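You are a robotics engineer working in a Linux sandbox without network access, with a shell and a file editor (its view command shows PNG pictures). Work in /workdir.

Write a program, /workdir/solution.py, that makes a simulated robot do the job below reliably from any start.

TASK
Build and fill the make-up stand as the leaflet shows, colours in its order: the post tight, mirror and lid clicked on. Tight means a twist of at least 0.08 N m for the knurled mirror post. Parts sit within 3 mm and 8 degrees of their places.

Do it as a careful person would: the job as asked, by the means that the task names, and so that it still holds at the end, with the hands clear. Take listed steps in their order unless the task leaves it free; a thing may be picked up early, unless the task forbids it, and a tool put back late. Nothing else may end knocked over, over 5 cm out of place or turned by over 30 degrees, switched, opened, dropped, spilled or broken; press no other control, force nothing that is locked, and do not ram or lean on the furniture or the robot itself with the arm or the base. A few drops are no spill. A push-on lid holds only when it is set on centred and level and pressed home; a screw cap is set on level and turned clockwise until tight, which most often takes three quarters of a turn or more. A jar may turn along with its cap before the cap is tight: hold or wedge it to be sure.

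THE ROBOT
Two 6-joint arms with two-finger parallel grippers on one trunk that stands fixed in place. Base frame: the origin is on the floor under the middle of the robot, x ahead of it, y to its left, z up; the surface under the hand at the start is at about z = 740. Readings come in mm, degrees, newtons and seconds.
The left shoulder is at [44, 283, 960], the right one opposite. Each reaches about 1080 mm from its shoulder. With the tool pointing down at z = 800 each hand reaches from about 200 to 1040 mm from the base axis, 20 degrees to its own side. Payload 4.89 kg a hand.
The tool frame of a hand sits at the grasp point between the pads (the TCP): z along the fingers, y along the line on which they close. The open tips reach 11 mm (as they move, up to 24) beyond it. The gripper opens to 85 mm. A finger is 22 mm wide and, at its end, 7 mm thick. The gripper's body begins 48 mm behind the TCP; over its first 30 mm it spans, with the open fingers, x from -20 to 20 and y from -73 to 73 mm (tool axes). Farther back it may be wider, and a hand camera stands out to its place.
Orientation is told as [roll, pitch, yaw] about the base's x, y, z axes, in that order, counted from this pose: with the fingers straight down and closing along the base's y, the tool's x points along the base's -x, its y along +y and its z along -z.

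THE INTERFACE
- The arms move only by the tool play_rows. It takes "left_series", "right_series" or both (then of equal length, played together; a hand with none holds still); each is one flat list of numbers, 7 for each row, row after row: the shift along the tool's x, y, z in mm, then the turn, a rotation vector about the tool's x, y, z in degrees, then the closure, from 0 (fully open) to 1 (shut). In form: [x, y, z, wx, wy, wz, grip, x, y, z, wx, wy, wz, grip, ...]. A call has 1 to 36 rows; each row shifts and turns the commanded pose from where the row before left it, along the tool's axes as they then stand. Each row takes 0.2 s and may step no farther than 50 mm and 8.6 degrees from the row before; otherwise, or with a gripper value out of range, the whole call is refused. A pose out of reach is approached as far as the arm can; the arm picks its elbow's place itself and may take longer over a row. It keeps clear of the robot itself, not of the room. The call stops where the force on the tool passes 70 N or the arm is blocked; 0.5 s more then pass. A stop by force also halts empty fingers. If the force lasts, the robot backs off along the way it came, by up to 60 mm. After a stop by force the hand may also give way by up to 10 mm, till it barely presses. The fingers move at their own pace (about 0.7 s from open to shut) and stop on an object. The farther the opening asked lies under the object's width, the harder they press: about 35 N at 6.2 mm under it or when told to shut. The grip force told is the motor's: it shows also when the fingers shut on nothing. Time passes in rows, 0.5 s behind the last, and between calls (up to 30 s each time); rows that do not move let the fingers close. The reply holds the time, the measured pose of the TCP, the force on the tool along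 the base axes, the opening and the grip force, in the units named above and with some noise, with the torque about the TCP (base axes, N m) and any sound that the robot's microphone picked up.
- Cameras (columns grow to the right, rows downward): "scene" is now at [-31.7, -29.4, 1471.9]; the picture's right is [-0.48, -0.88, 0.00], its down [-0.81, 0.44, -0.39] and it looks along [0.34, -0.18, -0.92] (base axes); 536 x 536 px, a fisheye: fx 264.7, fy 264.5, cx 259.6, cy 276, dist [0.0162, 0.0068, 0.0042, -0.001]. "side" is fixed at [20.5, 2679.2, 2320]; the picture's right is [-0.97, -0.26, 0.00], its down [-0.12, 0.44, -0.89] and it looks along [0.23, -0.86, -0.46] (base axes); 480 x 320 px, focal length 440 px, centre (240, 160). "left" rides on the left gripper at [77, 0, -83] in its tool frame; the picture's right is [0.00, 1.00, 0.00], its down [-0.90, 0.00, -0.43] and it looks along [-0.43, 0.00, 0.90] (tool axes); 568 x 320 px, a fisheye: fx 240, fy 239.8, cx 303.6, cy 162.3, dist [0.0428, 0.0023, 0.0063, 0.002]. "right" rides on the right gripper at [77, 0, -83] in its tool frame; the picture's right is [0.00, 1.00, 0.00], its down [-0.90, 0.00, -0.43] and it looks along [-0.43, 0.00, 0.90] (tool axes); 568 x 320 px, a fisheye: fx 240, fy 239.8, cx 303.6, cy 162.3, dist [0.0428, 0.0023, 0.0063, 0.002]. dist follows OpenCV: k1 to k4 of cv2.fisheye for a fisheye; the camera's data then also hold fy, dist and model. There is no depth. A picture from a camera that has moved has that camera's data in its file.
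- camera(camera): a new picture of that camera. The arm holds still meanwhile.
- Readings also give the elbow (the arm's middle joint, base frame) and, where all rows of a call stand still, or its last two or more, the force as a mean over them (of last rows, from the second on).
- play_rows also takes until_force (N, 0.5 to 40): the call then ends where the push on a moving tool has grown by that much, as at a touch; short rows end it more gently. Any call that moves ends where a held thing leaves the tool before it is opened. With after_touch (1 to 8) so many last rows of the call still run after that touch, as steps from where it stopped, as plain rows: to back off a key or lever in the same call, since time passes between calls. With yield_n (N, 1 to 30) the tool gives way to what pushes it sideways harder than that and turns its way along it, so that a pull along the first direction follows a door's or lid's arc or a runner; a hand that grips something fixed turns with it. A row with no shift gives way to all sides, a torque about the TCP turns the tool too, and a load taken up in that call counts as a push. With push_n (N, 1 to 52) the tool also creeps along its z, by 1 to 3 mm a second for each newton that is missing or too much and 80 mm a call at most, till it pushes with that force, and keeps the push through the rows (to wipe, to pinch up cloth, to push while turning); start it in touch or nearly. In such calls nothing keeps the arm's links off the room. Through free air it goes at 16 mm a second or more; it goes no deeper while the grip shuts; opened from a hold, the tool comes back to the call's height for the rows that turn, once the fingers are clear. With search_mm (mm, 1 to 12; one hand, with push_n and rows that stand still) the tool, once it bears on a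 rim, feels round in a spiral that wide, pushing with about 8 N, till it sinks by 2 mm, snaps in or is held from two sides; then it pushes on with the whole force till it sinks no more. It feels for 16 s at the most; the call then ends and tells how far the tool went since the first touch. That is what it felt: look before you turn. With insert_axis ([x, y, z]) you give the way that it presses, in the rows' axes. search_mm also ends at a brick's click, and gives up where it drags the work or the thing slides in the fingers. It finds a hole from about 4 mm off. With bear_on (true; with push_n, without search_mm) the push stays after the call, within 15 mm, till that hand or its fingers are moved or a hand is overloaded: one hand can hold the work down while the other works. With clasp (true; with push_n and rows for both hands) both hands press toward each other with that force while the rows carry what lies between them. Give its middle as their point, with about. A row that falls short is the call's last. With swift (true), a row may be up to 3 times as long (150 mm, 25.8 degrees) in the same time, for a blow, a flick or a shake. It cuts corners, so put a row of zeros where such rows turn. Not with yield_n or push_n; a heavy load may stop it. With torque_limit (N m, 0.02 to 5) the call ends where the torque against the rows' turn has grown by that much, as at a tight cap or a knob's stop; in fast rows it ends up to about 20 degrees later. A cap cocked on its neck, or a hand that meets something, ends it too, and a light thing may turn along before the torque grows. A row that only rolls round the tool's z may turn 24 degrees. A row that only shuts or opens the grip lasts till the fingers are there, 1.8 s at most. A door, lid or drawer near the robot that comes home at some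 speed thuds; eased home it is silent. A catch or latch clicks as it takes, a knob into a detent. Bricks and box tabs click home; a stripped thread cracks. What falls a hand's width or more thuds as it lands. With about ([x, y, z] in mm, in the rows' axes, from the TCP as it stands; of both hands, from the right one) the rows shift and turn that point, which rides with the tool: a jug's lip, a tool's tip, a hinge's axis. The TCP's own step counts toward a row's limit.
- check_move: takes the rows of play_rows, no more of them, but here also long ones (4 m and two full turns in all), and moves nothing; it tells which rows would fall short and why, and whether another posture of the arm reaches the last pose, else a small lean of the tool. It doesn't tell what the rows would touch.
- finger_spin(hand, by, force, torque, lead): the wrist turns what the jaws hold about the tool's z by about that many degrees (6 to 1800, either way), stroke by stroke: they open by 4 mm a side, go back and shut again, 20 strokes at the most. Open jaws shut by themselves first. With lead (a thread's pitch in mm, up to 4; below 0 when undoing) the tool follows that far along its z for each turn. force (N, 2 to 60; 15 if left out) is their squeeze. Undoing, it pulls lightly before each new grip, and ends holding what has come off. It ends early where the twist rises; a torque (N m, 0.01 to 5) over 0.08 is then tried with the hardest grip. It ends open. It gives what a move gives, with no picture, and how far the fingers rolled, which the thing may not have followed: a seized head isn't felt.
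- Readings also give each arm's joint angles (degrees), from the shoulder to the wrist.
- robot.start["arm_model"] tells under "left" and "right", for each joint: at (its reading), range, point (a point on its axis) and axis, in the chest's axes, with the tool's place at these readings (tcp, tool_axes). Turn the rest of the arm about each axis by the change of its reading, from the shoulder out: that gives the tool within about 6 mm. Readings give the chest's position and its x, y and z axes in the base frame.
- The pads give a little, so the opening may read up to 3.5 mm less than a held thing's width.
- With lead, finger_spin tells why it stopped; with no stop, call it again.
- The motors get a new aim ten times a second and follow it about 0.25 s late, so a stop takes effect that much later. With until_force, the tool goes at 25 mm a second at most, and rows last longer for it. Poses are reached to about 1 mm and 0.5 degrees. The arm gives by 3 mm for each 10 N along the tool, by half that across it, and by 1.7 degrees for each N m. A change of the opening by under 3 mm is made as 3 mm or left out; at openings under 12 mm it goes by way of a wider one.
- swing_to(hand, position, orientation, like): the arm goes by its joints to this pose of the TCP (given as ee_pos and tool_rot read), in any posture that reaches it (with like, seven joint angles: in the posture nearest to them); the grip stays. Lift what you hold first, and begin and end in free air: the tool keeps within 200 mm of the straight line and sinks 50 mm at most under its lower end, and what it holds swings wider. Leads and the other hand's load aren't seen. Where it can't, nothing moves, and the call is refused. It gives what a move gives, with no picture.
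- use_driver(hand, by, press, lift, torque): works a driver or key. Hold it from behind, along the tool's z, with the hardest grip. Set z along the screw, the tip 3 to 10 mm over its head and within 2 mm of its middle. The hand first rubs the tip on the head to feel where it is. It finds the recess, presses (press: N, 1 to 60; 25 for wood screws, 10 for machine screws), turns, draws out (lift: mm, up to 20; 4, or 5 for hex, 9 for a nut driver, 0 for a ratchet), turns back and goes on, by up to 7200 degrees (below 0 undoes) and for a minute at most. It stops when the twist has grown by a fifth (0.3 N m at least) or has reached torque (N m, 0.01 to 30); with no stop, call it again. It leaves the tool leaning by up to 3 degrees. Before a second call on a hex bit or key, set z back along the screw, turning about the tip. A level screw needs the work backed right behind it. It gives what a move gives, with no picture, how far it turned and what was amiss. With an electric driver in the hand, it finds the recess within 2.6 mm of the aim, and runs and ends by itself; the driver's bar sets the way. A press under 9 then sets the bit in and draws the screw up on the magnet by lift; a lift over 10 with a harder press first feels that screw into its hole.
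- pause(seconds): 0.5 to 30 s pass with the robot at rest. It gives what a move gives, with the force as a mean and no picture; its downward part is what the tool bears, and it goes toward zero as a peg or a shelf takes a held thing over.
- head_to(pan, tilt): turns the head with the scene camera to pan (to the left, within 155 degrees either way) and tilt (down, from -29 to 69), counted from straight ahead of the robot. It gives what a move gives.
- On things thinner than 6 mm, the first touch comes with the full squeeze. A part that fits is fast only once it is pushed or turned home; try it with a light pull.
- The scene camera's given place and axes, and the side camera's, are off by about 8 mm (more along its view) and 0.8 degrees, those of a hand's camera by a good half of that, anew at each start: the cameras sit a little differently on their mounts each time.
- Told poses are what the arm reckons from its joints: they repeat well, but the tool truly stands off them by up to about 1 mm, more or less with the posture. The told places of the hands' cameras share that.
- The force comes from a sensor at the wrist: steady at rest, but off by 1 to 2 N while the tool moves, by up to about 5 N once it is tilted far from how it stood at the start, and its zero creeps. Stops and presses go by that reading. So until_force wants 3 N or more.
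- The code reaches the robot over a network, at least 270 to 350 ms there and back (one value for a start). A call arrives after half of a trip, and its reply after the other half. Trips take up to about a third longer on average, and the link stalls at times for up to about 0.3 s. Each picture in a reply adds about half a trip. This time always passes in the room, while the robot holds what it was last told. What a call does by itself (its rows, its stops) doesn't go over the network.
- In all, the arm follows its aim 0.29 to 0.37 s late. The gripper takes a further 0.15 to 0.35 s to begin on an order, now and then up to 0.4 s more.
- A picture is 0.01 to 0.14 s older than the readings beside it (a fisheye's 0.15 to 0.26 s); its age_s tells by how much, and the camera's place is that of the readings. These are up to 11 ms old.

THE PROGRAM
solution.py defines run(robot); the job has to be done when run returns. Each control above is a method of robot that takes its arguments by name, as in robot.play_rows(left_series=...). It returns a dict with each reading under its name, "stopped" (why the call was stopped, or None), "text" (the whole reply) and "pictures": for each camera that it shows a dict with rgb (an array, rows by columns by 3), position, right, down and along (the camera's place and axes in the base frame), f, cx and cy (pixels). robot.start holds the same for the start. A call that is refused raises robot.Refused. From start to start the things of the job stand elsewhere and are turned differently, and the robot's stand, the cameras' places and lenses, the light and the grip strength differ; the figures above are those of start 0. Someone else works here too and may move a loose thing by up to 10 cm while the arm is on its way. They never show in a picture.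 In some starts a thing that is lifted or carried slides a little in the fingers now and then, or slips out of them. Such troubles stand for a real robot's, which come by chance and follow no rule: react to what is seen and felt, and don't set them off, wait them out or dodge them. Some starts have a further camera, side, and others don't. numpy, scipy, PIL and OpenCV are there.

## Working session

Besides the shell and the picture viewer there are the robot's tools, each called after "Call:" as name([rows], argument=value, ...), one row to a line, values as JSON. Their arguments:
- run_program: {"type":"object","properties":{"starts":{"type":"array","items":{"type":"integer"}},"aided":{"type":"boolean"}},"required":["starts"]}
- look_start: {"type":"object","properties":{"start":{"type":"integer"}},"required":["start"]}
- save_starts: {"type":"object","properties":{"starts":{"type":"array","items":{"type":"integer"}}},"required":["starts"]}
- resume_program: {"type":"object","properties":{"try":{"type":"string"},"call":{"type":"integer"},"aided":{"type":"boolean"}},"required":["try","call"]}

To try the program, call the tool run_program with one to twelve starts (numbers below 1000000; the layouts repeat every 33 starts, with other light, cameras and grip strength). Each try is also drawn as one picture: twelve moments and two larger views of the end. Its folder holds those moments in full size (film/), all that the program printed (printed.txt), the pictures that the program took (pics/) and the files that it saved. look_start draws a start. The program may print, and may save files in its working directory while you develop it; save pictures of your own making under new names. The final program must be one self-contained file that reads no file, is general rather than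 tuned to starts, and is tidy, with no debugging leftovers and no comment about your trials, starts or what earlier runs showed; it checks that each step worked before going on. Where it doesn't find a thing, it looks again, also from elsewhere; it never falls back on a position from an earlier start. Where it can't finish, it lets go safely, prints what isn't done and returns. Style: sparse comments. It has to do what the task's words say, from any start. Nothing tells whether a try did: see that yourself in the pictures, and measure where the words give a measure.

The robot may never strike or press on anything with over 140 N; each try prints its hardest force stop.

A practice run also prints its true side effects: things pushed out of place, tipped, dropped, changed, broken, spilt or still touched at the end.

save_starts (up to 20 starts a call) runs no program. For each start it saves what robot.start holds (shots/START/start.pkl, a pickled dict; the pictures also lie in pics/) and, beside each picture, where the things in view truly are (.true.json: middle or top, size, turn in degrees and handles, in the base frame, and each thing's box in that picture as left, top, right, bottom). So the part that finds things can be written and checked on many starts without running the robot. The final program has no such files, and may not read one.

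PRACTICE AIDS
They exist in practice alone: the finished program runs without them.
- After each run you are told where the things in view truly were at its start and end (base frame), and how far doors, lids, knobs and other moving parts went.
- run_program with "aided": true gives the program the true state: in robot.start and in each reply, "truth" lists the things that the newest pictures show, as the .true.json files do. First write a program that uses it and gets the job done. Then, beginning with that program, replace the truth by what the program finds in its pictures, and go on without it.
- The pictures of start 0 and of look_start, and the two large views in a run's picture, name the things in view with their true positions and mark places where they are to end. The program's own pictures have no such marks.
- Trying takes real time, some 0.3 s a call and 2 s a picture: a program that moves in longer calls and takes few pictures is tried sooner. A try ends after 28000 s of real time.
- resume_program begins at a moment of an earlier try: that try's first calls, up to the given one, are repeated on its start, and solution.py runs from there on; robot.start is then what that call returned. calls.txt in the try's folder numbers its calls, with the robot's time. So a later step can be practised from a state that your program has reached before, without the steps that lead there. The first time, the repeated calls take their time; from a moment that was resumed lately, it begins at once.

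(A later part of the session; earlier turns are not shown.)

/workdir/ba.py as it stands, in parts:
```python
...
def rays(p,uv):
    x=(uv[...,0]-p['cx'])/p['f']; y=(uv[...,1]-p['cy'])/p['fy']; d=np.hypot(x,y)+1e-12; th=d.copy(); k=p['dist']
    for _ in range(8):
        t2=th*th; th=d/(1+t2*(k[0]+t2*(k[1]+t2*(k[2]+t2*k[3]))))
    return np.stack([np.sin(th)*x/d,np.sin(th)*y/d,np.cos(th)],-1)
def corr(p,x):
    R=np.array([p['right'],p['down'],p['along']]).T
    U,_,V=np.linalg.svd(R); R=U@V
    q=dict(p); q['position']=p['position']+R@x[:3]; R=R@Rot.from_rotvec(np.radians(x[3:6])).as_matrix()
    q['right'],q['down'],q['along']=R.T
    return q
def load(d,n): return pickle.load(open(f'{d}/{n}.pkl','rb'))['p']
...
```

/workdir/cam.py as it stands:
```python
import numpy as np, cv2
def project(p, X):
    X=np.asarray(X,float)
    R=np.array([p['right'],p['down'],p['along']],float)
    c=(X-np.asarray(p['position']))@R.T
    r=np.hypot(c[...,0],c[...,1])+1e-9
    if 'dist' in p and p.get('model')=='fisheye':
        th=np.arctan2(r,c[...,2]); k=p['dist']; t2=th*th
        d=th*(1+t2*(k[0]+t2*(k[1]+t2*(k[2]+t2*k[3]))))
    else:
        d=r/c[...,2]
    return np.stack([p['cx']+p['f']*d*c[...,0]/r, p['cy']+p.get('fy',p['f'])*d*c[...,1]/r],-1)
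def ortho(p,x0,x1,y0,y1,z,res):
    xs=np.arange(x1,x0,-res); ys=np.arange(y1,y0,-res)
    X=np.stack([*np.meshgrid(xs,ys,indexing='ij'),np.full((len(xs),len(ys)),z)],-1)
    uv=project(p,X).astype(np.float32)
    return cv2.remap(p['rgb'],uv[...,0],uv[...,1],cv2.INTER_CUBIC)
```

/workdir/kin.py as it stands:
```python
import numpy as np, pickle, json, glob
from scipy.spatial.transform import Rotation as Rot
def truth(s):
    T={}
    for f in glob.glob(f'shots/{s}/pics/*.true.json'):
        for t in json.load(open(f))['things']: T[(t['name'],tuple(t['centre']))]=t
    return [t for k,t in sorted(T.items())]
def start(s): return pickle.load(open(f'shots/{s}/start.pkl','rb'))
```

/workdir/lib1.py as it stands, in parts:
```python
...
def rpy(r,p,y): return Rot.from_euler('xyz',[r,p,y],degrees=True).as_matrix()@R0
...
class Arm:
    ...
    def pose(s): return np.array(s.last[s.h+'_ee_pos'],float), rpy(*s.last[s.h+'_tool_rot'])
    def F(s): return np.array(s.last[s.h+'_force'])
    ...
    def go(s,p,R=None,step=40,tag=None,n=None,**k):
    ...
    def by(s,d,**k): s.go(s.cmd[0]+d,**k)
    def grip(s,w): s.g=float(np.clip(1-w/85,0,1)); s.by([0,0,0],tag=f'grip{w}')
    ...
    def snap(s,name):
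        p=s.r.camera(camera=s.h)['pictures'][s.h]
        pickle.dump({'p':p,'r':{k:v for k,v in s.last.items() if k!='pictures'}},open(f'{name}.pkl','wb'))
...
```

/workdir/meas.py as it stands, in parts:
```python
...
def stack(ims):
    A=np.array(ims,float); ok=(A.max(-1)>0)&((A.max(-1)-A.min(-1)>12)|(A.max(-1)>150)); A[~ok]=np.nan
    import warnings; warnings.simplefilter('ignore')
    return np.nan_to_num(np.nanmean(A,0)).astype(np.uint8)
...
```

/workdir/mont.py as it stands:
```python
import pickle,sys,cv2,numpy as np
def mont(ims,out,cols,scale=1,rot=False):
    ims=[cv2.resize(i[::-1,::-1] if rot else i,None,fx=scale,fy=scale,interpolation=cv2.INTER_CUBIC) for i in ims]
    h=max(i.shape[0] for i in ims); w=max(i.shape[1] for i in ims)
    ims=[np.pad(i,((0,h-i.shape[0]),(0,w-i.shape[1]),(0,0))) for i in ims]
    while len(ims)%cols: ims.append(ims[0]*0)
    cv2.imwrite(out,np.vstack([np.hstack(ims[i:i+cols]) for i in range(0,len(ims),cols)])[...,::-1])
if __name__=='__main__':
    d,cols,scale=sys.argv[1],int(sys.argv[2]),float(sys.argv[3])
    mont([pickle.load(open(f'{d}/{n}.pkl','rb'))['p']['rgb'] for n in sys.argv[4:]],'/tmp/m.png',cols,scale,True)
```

View /tmp/m.png

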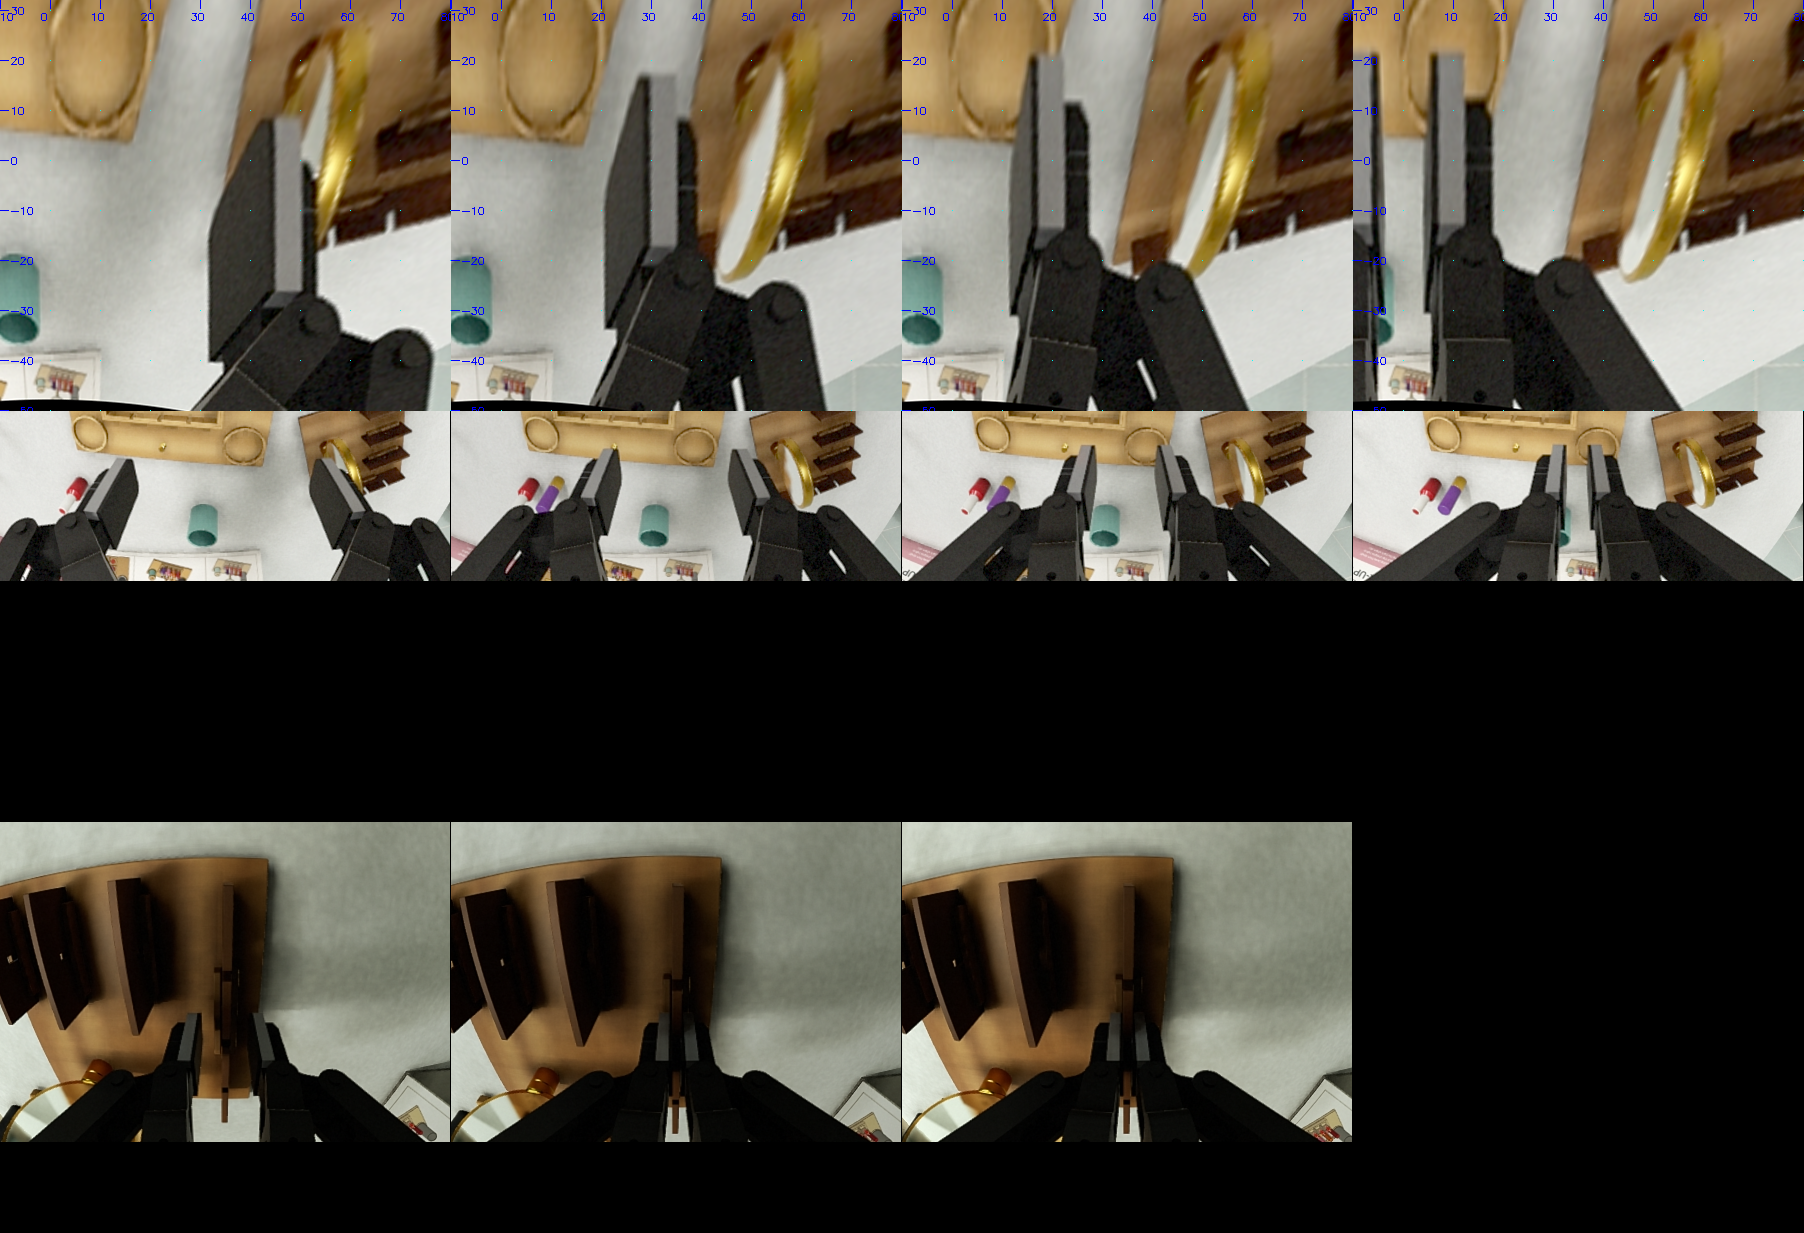

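```bash
cd /workdir; cat lib1.py > solution.py; cat >> solution.py <<'E'
def run(robot):
    A={1:Arm(robot,'left'),-1:Arm(robot,'right')}
    for s in A: A[s].go([450,520*s,1050],rpy(0,0,0))
    for s in A:
        a=A[s]
        for i,(x,y,z,yaw,w) in enumerate(((600,330,1020,0,85),(620,60,1020,0,55),(790,150,980,90,85),(830,400,980,-90,30))):
            a.g=1-w/85
            if i==3: a.go([810,275*s,980],rpy(0,0,0))
            a.go([x,y*s,z],rpy(0,0,yaw*s),step=48); a.snap(f'{a.h}_s{i}')
        a.g=0; a.go([720,420*s,960],rpy(0,0,-45*s))
        c=np.array([700,430*s,740.])
        for i,(az,el) in enumerate(((-90,90),(-90,60),(0,85),(0,55),(80,65),(140,88))):
            R=rpy(0,-(64.5-el),az*s); al=R@np.array([-0.43,0,0.903]); p=c-250*al-R@np.array([77,0,-83.]); p[2]=max(p[2],900)
            a.go(p,R,step=48); a.snap(f'{a.h}_t{i}')
        a.go([600,450*s,1000],rpy(0,0,70*s),step=48)
        a.go([450,520*s,1050],rpy(0,0,0),step=48)
    a=A[1]; a.go([600,520,900],rpy(0,0,0))
    t=robot.start['truth']
    if all(np.hypot(k['centre'][0]-600,k['centre'][1]-520)>130 for k in t) and robot.start['left_ee_pos'][0]>640:
      for w,z in ((85,757),(50,767),(10,770)):
        a.go([600,520,790]); a.grip(w); a.go([600,520,z],step=10); out=[]
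        for i in range(14):
            a.by([0,0,-1]); out.append((a.last['left_ee_pos'][2],a.F()[2].item()))
            if a.F()[2]>8: break
        print(w,out)
      a.go([600,520,900])
E
```

```text
(no output)
```

Call:
run_program(starts=[1,3,4,7,9,13], aided=true)

```text
start 1: the program ran to its end; ended at 95 s after 51 calls; force stops 0; side effects: none; picture: runs/006_start1/film.png
truly, at the start (base frame, mm): bamboo stand base middle [872.0, 82.0, 755.0], turned 11.0 degrees; long divider middle [970.0, 368.0, 763.0], turned -83.0 degrees; short divider middle [921.0, 403.0, 763.0], turned -83.0 degrees; short divider middle [876.0, 397.0, 763.0], turned -83.0 degrees; short divider middle [834.0, 393.0, 763.0], turned -83.0 degrees; black brush cup middle [701.0, 473.0, 783.0], turned 2.0 degrees; teal cotton pot middle [1045.0, -118.0, 768.0], turned -66.0 degrees; red lipstick middle [627.0, 30.0, 776.0], turned 145.0 degrees; red nail polish middle [677.0, -121.0, 776.0], turned -133.0 degrees; orange lipstick middle [772.0, -366.0, 776.0], turned 96.0 degrees; orange nail polish middle [638.0, -204.0, 776.0], turned 161.0 degrees; pink lipstick middle [906.0, -87.0, 776.0], turned 48.0 degrees; pink nail polish middle [735.0, -300.0, 776.0], turned -103.0 degrees; purple lipstick middle [672.0, 150.0, 776.0], turned 92.0 degrees; purple nail polish middle [664.0, -65.0, 776.0], turned -86.0 degrees; knurled mirror post middle [650.0, 215.0, 751.0], turned 84.0 degrees
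truly, at the end (base frame, mm): bamboo stand base middle [872.0, 82.0, 755.0], turned 11.0 degrees; long divider middle [970.0, 368.0, 763.0], turned -83.0 degrees; short divider middle [921.0, 403.0, 763.0], turned -83.0 degrees; short divider middle [876.0, 397.0, 763.0], turned -83.0 degrees; short divider middle [834.0, 393.0, 763.0], turned -83.0 degrees; black brush cup middle [701.0, 473.0, 783.0], turned 2.0 degrees; teal cotton pot middle [1045.0, -118.0, 768.0], turned -66.0 degrees; red lipstick middle [627.0, 30.0, 776.0], turned 145.0 degrees; red nail polish middle [677.0, -121.0, 776.0], turned -133.0 degrees; orange lipstick middle [772.0, -366.0, 776.0], turned 96.0 degrees; orange nail polish middle [638.0, -204.0, 776.0], turned 161.0 degrees; pink lipstick middle [906.0, -87.0, 776.0], turned 48.0 degrees; pink nail polish middle [735.0, -300.0, 776.0], turned -103.0 degrees; purple lipstick middle [672.0, 150.0, 776.0], turned 92.0 degrees; purple nail polish middle [664.0, -65.0, 776.0], turned -86.0 degrees; knurled mirror post middle [650.0, 215.0, 751.0], turned 84.0 degrees

start 3: the program ran to its end; ended at 91 s after 51 calls; force stops 0; side effects: none; picture: runs/006_start3/film.png
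truly, at the start (base frame, mm): bamboo stand base middle [813.0, 169.0, 755.0], turned -178.0 degrees; long divider middle [1003.0, 386.0, 763.0], turned -76.0 degrees; short divider middle [950.0, 414.0, 763.0], turned -76.0 degrees; short divider middle [906.0, 403.0, 763.0], turned -76.0 degrees; short divider middle [864.0, 393.0, 763.0], turned -76.0 degrees; black brush cup middle [649.0, 351.0, 783.0], turned -174.0 degrees; teal cotton pot middle [1044.0, -193.0, 768.0], turned 66.0 degrees; red lipstick middle [922.0, -312.0, 776.0], turned 131.0 degrees; red nail polish middle [808.0, -171.0, 776.0], turned -54.0 degrees; orange lipstick middle [733.0, 30.0, 776.0], turned 60.0 degrees; orange nail polish middle [790.0, -264.0, 776.0], turned 11.0 degrees; pink lipstick middle [851.0, -410.0, 776.0], turned -62.0 degrees; pink nail polish middle [682.0, -274.0, 776.0], turned 65.0 degrees; purple lipstick middle [671.0, -57.0, 776.0], turned 176.0 degrees; purple nail polish middle [886.0, -128.0, 776.0], turned 56.0 degrees; knurled mirror post middle [612.0, 84.0, 751.0], turned 146.0 degrees
truly, at the end (base frame, mm): bamboo stand base middle [813.0, 169.0, 755.0], turned -178.0 degrees; long divider middle [1003.0, 386.0, 763.0], turned -76.0 degrees; short divider middle [950.0, 414.0, 763.0], turned -76.0 degrees; short divider middle [906.0, 403.0, 763.0], turned -76.0 degrees; short divider middle [864.0, 393.0, 763.0], turned -76.0 degrees; black brush cup middle [649.0, 351.0, 783.0], turned -174.0 degrees; teal cotton pot middle [1044.0, -193.0, 768.0], turned 66.0 degrees; red lipstick middle [922.0, -312.0, 776.0], turned 131.0 degrees; red nail polish middle [808.0, -171.0, 776.0], turned -54.0 degrees; orange lipstick middle [733.0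, 30.0, 776.0], turned 60.0 degrees; orange nail polish middle [790.0, -264.0, 776.0], turned 11.0 degrees; pink lipstick middle [851.0, -410.0, 776.0], turned -62.0 degrees; pink nail polish middle [682.0, -274.0, 776.0], turned 65.0 degrees; purple lipstick middle [671.0, -57.0, 776.0], turned 176.0 degrees; purple nail polish middle [886.0, -128.0, 776.0], turned 56.0 degrees; knurled mirror post middle [612.0, 84.0, 751.0], turned 146.0 degrees

start 4: the program ran to its end; ended at 147 s after 95 calls; force stops 0; side effects: none; picture: runs/006_start4/film.png
truly, at the start (base frame, mm): bamboo stand base middle [809.0, -67.0, 755.0], turned -169.0 degrees; long divider middle [941.0, 288.0, 763.0], turned -70.0 degrees; short divider middle [885.0, 310.0, 763.0], turned -70.0 degrees; short divider middle [843.0, 295.0, 763.0], turned -70.0 degrees; short divider middle [802.0, 280.0, 763.0], turned -70.0 degrees; black brush cup middle [642.0, 370.0, 783.0], turned -110.0 degrees; teal cotton pot middle [701.0, -234.0, 768.0], turned -65.0 degrees; red lipstick middle [704.0, -364.0, 776.0], turned -164.0 degrees; red nail polish middle [788.0, -208.0, 776.0], turned -157.0 degrees; orange lipstick middle [606.0, -93.0, 776.0], turned -20.0 degrees; orange nail polish middle [1008.0, -342.0, 776.0], turned -171.0 degrees; pink lipstick middle [874.0, -347.0, 776.0], turned 8.0 degrees; pink nail polish middle [829.0, -447.0, 776.0], turned 60.0 degrees; purple lipstick middle [628.0, 166.0, 776.0], turned -78.0 degrees; purple nail polish middle [821.0, -293.0, 776.0], turned 5.0 degrees; knurled mirror post middle [686.0, 97.0, 751.0], turned -79.0 degrees
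truly, at the end (base frame, mm): bamboo stand base middle [809.0, -67.0, 755.0], turned -169.0 degrees; long divider middle [941.0, 288.0, 763.0], turned -70.0 degrees; short divider middle [885.0, 310.0, 763.0], turned -70.0 degrees; short divider middle [843.0, 295.0, 763.0], turned -70.0 degrees; short divider middle [802.0, 280.0, 763.0], turned -70.0 degrees; black brush cup middle [642.0, 370.0, 783.0], turned -110.0 degrees; teal cotton pot middle [701.0, -234.0, 768.0], turned -65.0 degrees; red lipstick middle [704.0, -364.0, 776.0], turned -164.0 degrees; red nail polish middle [788.0, -208.0, 776.0], turned -157.0 degrees; orange lipstick middle [606.0, -93.0, 776.0], turned -20.0 degrees; orange nail polish middle [1008.0, -342.0, 776.0], turned -171.0 degrees; pink lipstick middle [874.0, -347.0, 776.0], turned 8.0 degrees; pink nail polish middle [829.0, -447.0, 776.0], turned 60.0 degrees; purple lipstick middle [628.0, 166.0, 776.0], turned -78.0 degrees; purple nail polish middle [821.0, -293.0, 776.0], turned 5.0 degrees; knurled mirror post middle [686.0, 97.0, 751.0], turned -79.0 degrees
grip85 t 96.5 [599.2, 520.0, 791.5] [-0.3, -0.2, 0.1] d [-0.8  0.   1.5] F [-0.4, 0.4, -0.1] T [-0.07, -0.06, 0.01] w 85.1 0.1  
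85 [(757.6, 0.4), (756.5, 0.0), (755.4, 0.0), (754.5, 0.5), (753.5, 0.7), (752.7, 0.7), (751.6, 0.3), (750.9, 1.0), (750.8, 2.6), (750.7, 5.1), (750.7, 7.8), (750.6, 10.1)]
grip50 t 114.9 [599.1, 519.8, 791.5] [-0.3, -0.2, 0.1] d [-0.9 -0.2  1.5] F [-0.8, -0.3, -0.6] T [0.05, -0.11, 0.01] w 50.4 0.1  
50 [(767.9, -0.3), (766.6, -0.5), (765.7, -0.3), (764.7, 0.1), (763.6, 0.4), (762.8, 0.6), (761.7, 0.4), (760.8, 1.3), (760.7, 3.1), (760.7, 5.7), (760.6, 8.4)]
grip10 t 131.6 [599.0, 519.5, 791.1] [-0.3, -0.2, 0.1] d [-1.  -0.5  1.1] F [0.0, -0.2, -0.7] T [0.01, 0.0, -0.01] w 10.4 0.0  
10 [(770.4, 0.4), (769.4, -0.4), (768.4, -0.1), (767.2, 0.1), (766.3, 0.1), (765.3, 0.7), (764.3, 0.8), (764.2, 3.1), (764.2, 5.5), (764.2, 8.0), (764.2, 11.0)]

start 7: the program ran to its end; ended at 97 s after 51 calls; force stops 0; side effects: none; picture: runs/006_start7/film.png
truly, at the start (base frame, mm): bamboo stand base middle [939.0, -90.0, 755.0], turned -104.0 degrees; long divider middle [936.0, 247.0, 763.0], turned -72.0 degrees; short divider middle [881.0, 271.0, 763.0], turned -72.0 degrees; short divider middle [838.0, 257.0, 763.0], turned -72.0 degrees; short divider middle [798.0, 243.0, 763.0], turned -72.0 degrees; black brush cup middle [774.0, -24.0, 783.0], turned -135.0 degrees; teal cotton pot middle [706.0, -332.0, 768.0], turned -102.0 degrees; red lipstick middle [823.0, -501.0, 776.0], turned 146.0 degrees; red nail polish middle [929.0, -306.0, 776.0], turned -95.0 degrees; orange lipstick middle [801.0, -228.0, 776.0], turned -109.0 degrees; orange nail polish middle [709.0, -179.0, 776.0], turned 59.0 degrees; pink lipstick middle [665.0, -262.0, 776.0], turned -45.0 degrees; pink nail polish middle [766.0, -149.0, 776.0], turned 117.0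 degrees; purple lipstick middle [725.0, -542.0, 776.0], turned 27.0 degrees; purple nail polish middle [674.0, -504.0, 776.0], turned -35.0 degrees; knurled mirror post middle [604.0, -180.0, 751.0], turned -147.0 degrees
truly, at the end (base frame, mm): bamboo stand base middle [939.0, -90.0, 755.0], turned -104.0 degrees; long divider middle [936.0, 247.0, 763.0], turned -72.0 degrees; short divider middle [881.0, 271.0, 763.0], turned -72.0 degrees; short divider middle [838.0, 257.0, 763.0], turned -72.0 degrees; short divider middle [798.0, 243.0, 763.0], turned -72.0 degrees; black brush cup middle [774.0, -24.0, 783.0], turned -135.0 degrees; teal cotton pot middle [706.0, -332.0, 768.0], turned -102.0 degrees; red lipstick middle [823.0, -501.0, 776.0], turned 146.0 degrees; red nail polish middle [929.0, -306.0, 776.0], turned -95.0 degrees; orange lipstick middle [801.0, -228.0, 776.0], turned -109.0 degrees; orange nail polish middle [709.0, -179.0, 776.0], turned 59.0 degrees; pink lipstick middle [665.0, -262.0, 776.0], turned -45.0 degrees; pink nail polish middle [766.0, -149.0, 776.0], turned 117.0 degrees; purple lipstick middle [725.0, -542.0, 776.0], turned 27.0 degrees; purple nail polish middle [674.0, -504.0, 776.0], turned -35.0 degrees; knurled mirror post middle [604.0, -180.0, 751.0], turned -147.0 degrees

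start 9: the program ran to its end; ended at 92 s after 51 calls; force stops 0; side effects: none; picture: runs/006_start9/film.png
truly, at the start (base frame, mm): bamboo stand base middle [807.0, 50.0, 755.0], turned -93.0 degrees; long divider middle [876.0, 361.0, 763.0], turned -79.0 degrees; short divider middle [824.0, 391.0, 763.0], turned -79.0 degrees; short divider middle [780.0, 382.0, 763.0], turned -79.0 degrees; short divider middle [738.0, 374.0, 763.0], turned -79.0 degrees; black brush cup middle [663.0, 127.0, 783.0], turned -83.0 degrees; teal cotton pot middle [984.0, -212.0, 768.0], turned -170.0 degrees; red lipstick middle [779.0, -138.0, 776.0], turned -45.0 degrees; red nail polish middle [710.0, -248.0, 776.0], turned 168.0 degrees; orange lipstick middle [805.0, -421.0, 776.0], turned -156.0 degrees; orange nail polish middle [821.0, -285.0, 776.0], turned -5.0 degrees; pink lipstick middle [617.0, -42.0, 776.0], turned -60.0 degrees; pink nail polish middle [812.0, -223.0, 776.0], turned 75.0 degrees; purple lipstick middle [869.0, -341.0, 776.0], turned 97.0 degrees; purple nail polish middle [1019.0, 22.0, 776.0], turned 159.0 degrees; knurled mirror post middle [984.0, 118.0, 752.0], turned 137.0 degrees
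truly, at the end (base frame, mm): bamboo stand base middle [807.0, 50.0, 755.0], turned -93.0 degrees; long divider middle [876.0, 361.0, 763.0], turned -79.0 degrees; short divider middle [824.0, 391.0, 763.0], turned -79.0 degrees; short divider middle [780.0, 382.0, 763.0], turned -79.0 degrees; short divider middle [738.0, 374.0, 763.0], turned -79.0 degrees; black brush cup middle [663.0, 127.0, 783.0], turned -83.0 degrees; teal cotton pot middle [984.0, -212.0, 768.0], turned -170.0 degrees; red lipstick middle [779.0, -138.0, 776.0], turned -45.0 degrees; red nail polish middle [710.0, -248.0, 776.0], turned 168.0 degrees; orange lipstick middle [805.0, -421.0, 776.0], turned -156.0 degrees; orange nail polish middle [821.0, -285.0, 776.0], turned -5.0 degrees; pink lipstick middle [617.0, -42.0, 776.0], turned -60.0 degrees; pink nail polish middle [812.0, -223.0, 776.0], turned 75.0 degrees; purple lipstick middle [869.0, -341.0, 776.0], turned 97.0 degrees; purple nail polish middle [1019.0, 22.0, 776.0], turned 159.0 degrees; knurled mirror post middle [984.0, 118.0, 752.0], turned 137.0 degrees

start 13: the program ran to its end; ended at 143 s after 93 calls; force stops 0; side effects: none; picture: runs/006_start13/film.png
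truly, at the start (base frame, mm): bamboo stand base middle [889.0, -16.0, 755.0], turned -40.0 degrees; long divider middle [1000.0, 236.0, 763.0], turned -103.0 degrees; short divider middle [965.0, 285.0, 763.0], turned -103.0 degrees; short divider middle [921.0, 295.0, 763.0], turned -103.0 degrees; short divider middle [879.0, 304.0, 763.0], turned -103.0 degrees; black brush cup middle [677.0, 100.0, 783.0], turned -112.0 degrees; teal cotton pot middle [701.0, -230.0, 768.0], turned -175.0 degrees; red lipstick middle [627.0, -245.0, 776.0], turned 98.0 degrees; red nail polish middle [644.0, -162.0, 776.0], turned 41.0 degrees; orange lipstick middle [772.0, -210.0, 776.0], turned 133.0 degrees; orange nail polish middle [648.0, -381.0, 776.0], turned -131.0 degrees; pink lipstick middle [719.0, -300.0, 776.0], turned -5.0 degrees; pink nail polish middle [666.0, -304.0, 776.0], turned 129.0 degrees; purple lipstick middle [840.0, -233.0, 776.0], turned 167.0 degrees; purple nail polish middle [865.0, -455.0, 776.0], turned 29.0 degrees; knurled mirror post middle [709.0, 237.0, 751.0], turned -94.0 degrees
truly, at the end (base frame, mm): bamboo stand base middle [889.0, -16.0, 755.0], turned -40.0 degrees; long divider middle [1000.0, 236.0, 763.0], turned -103.0 degrees; short divider middle [965.0, 285.0, 763.0], turned -103.0 degrees; short divider middle [921.0, 295.0, 763.0], turned -103.0 degrees; short divider middle [879.0, 304.0, 763.0], turned -103.0 degrees; black brush cup middle [677.0, 100.0, 783.0], turned -112.0 degrees; teal cotton pot middle [701.0, -230.0, 768.0], turned -175.0 degrees; red lipstick middle [627.0, -245.0, 776.0], turned 98.0 degrees; red nail polish middle [644.0, -162.0, 776.0], turned 41.0 degrees; orange lipstick middle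 [772.0, -210.0, 776.0], turned 133.0 degrees; orange nail polish middle [648.0, -381.0, 776.0], turned -131.0 degrees; pink lipstick middle [719.0, -300.0, 776.0], turned -5.0 degrees; pink nail polish middle [666.0, -304.0, 776.0], turned 129.0 degrees; purple lipstick middle [840.0, -233.0, 776.0], turned 167.0 degrees; purple nail polish middle [865.0, -455.0, 776.0], turned 29.0 degrees; knurled mirror post middle [709.0, 237.0, 751.0], turned -94.0 degrees
grip85 t 95.8 [600.4, 519.7, 791.0] [-0.1, -0.1, 0.0] d [ 0.4 -0.3  1. ] F [-0.5, 0.1, 0.3] T [-0.01, -0.08, 0.01] w 84.8 0.0  
85 [(756.6, 0.4), (755.5, 0.1), (754.6, 0.2), (753.5, 0.3), (752.4, 0.1), (751.6, 0.8), (751.2, 1.8), (751.2, 3.2), (751.1, 5.2), (751.0, 7.8), (750.9, 10.7)]
grip50 t 112.7 [599.9, 519.3, 790.8] [-0.1, -0.1, 0.0] d [-0.1 -0.7  0.8] F [0.6, 0.5, -0.4] T [-0.06, 0.09, 0.0] w 49.9 0.1  
50 [(766.5, 0.2), (765.6, 0.8), (764.5, 0.1), (763.5, 0.5), (762.6, 0.0), (761.6, 0.2), (761.1, 2.2), (761.1, 3.0), (761.1, 5.6), (761.0, 7.8), (761.0, 10.8)]
grip10 t 129.1 [600.4, 519.7, 790.5] [-0.1, -0.1, 0.0] d [ 0.4 -0.3  0.5] F [-0.5, 0.0, 0.3] T [0.02, -0.09, -0.02] w 10.0 0.0  
10 [(769.4, 0.5), (768.3, 0.5), (767.1, 0.2), (766.2, 0.5), (765.2, 0.1), (764.4, 1.2), (764.3, 2.8), (764.3, 5.2), (764.3, 7.5), (764.3, 10.1)]
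```

```bash
cd /workdir; ls runs
```

```text
003_start0
004_start20
005_start12
006_start1
006_start13
006_start3
006_start4
006_start7
006_start9
```

```bash
cd /workdir
cat > texcal.py <<'E'
from ba import *
def texcal(P,box,maxd=330):
    x=np.zeros(7); x0,x1,y0,y1=box; res=0.8
    xs=np.arange(x1,x0,-res); ys=np.arange(y1,y0,-res); X=np.stack([*np.meshgrid(xs,ys,indexing='ij'),np.full((len(xs),len(ys)),740)],-1)
    for it in range(3):
        O=[];M=[]
        for p in P:
            q=corr(p,x); o=ortho(q,x0,x1,y0,y1,740,res).astype(np.float32)
            dist=np.linalg.norm(X-q['position'],axis=-1)
            wb=np.median(o[(o.min(-1)>90)],0); o2=o/wb*wb.mean()
            m=(o.min(-1)>70)&(o2.max(-1)-o2.min(-1)<22)&(dist<maxd)&(X[...,0]>590)
            m=cv2.erode(m.astype(np.uint8),np.ones((59,59),np.uint8))
            g=np.log(o.mean(-1).clip(1)); g=cv2.GaussianBlur(g,(0,0),1.3)-cv2.GaussianBlur(g,(0,0),5)
            O.append(g);M.append(m)
        obs=[]; S=14 if it==0 else 4; H=27
        for i,j in itertools.combinations(range(len(P)),2):
            m=M[i]&M[j]
            for r in range(45,m.shape[0]-45,25):
                for c in range(45,m.shape[1]-45,25):
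                    if not m[r,c]: continue
                    t=O[i][r-H:r+H+1,c-H:c+H+1]; w=O[j][r-H-S:r+H+1+S,c-H-S:c+H+1+S]
                    cc=cv2.matchTemplate(w,t,cv2.TM_CCOEFF_NORMED); a,b=np.unravel_index(cc.argmax(),cc.shape)
                    if cc[a,b]<0.4 or min(a,b)==0 or max(a,b)==2*S: continue
                    da=0.5*(cc[a-1,b]-cc[a+1,b])/(cc[a-1,b]-2*cc[a,b]+cc[a+1,b]); db=0.5*(cc[a,b-1]-cc[a,b+1])/(cc[a,b-1]-2*cc[a,b]+cc[a,b+1])
                    A=[x1-r*res,y1-c*res,740]; B=[x1-(r+a+da-S)*res,y1-(c+b+db-S)*res,740]
                    obs.append((i,j,*rays(P[i],project(corr(P[i],x),A)),*rays(P[j],project(corr(P[j],x),B))))
        obs=np.array(obs); I=obs[:,0].astype(int); J=obs[:,1].astype(int)
        def f(x):
            Q=[corr(p,x) for p in P]; C=np.array([q['position'] for q in Q]); R=np.array([[q['right'],q['down'],q['along']] for q in Q])
            def hit(I,r):
                w=np.einsum('nk,nkj->nj',r,R[I]); return C[I]+w*((740-C[I,2])/w[:,2])[:,None]
            return (hit(I,obs[:,2:5])-hit(J,obs[:,5:8]))[:,:2].ravel()
        r=least_squares(f,x[:6],loss='soft_l1',f_scale=0.5); x=r.x
    return x,len(obs),np.median(np.abs(r.fun))
if __name__=='__main__':
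    out={}
    for s in (1,3,4,7,9,13):
        for h,sg in (('left',1),('right',-1)):
            P=[load(f'runs/006_start{s}',f'{h}_t{i}') for i in range(6)]
            try:
                x,n,e=texcal(P,(540,900,430*sg-220,430*sg+220)); out[s,h]=x; print(s,h,x,n,round(e,2),P[0]['f'],P[0]['cx'],P[0]['cy'])
            except Exception as ex: print(s,h,'fail',ex)
    pickle.dump(out,open('texcal.pkl','wb'))
E
python3 texcal.py; python3 - <<'E'
from kin import *
from lib1 import rpy
np.set_printoptions(precision=2,suppress=True)
for s in range(0,33,5):
    d=start(s)
    for h in('left','right'):
        p=d['pictures'][h]; R=rpy(*d[h+'_tool_rot']); print(s,h,R.T@(p['position']-d[h+'_ee_pos']),1000*R.T@p['along'],p['rgb'].shape,p['f'],p['cx'],p['cy'])
print({t['foot_top_z'][0] for s in range(33) for t in truth(s) if 'base' in t['name']})
E
```

```text
1 left [ 0.4   1.36 -6.33 -0.33  0.2  -0.67] 743 0.2 240.0 303.6 162.3
1 right [ 3.08  1.66  0.27  0.12  0.34 -0.1 ] 1295 0.19 240.0 303.6 162.3
3 left [-0.78  2.14 -6.82 -0.21  0.39 -0.91] 1055 0.14 240.0 303.6 162.3
3 right [-3.62  1.97 -4.83 -0.25 -0.21 -1.13] 1188 0.18 240.0 303.6 162.3
4 left [  3.3    2.89 -13.25  -0.29  -0.27   0.12] 857 0.19 240.0 303.6 162.3
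4 right [ 0.08  3.09  6.26  0.22 -0.28 -0.05] 1128 0.2 240.0 303.6 162.3
7 left [-3.   -2.91 14.88  0.06  0.12 -0.18] 1533 0.21 240.0 303.6 162.3
7 right [ 1.47  3.07 -5.04 -0.09  0.08 -0.81] 858 0.29 240.0 303.6 162.3
9 left [ 1.29 -6.94 -6.5  -0.35 -0.6   0.71] 848 0.26 240.0 303.6 162.3
9 right [ 3.22 -3.03 -1.81 -0.13 -0.09  0.09] 1296 0.33 240.0 303.6 162.3
13 left [ 4.39  2.45 -3.79 -0.15  0.33 -0.32] 1418 0.15 240.0 303.6 162.3
13 right [-2.68 -3.52  3.41 -0.42  0.09 -0.33] 1059 0.21 240.0 303.6 162.3
0 left [ 77.4  -0.8 -83.6] [-429.5   -0.9  903. ] (320, 568, 3) 240.0 303.6 162.3
0 right [ 77.4   -0.24 -83.2 ] [-429.7    -1.25  903.  ] (320, 568, 3) 240.0 303.6 162.3
5 left [ 75.7    0.57 -83.8 ] [-430.      1.75  902.8 ] (320, 568, 3) 240.0 303.6 162.3
5 right [ 76.3   0.  -83.5] [-430.2    1.2  902.7] (320, 568, 3) 240.0 303.6 162.3
10 left [ 78.05   0.16 -83.74] [-431.93    0.56  901.86] (320, 568, 3) 240.0 303.6 162.3
10 right [ 77.25   0.5  -83.57] [-431.18    1.5   902.25] (320, 568, 3) 240.0 303.6 162.3
15 left [ 77.6   0.8 -83.8] [-430.5   -0.9  902.6] (320, 568, 3) 240.0 303.6 162.3
15 right [ 76.9   0.6 -83.4] [-430.8   -1.4  902.5] (320, 568, 3) 240.0 303.6 162.3
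20 left [ 77.9    0.16 -83.3 ] [-429.4    -0.35  903.1 ] (320, 568, 3) 240.0 303.6 162.3
20 right [ 77.1    0.47 -83.2 ] [-429.4    -0.75  903.1 ] (320, 568, 3) 240.0 303.6 162.3
25 left [ 76.2   0.7 -83.6] [-429.7   -0.5  903. ] (320, 568, 3) 240.0 303.6 162.3
25 right [ 76.2   0.2 -83.3] [-430.8   -1.2  902.5] (320, 568, 3) 240.0 303.6 162.3
30 left [ 77.95  -0.51 -84.04] [-431.02   -0.48  902.36] (320, 568, 3) 240.0 303.6 162.3
30 right [ 77.8   0.2 -83.6] [-431.5    0.2  902.2] (320, 568, 3) 240.0 303.6 162.3
{740.0}
```

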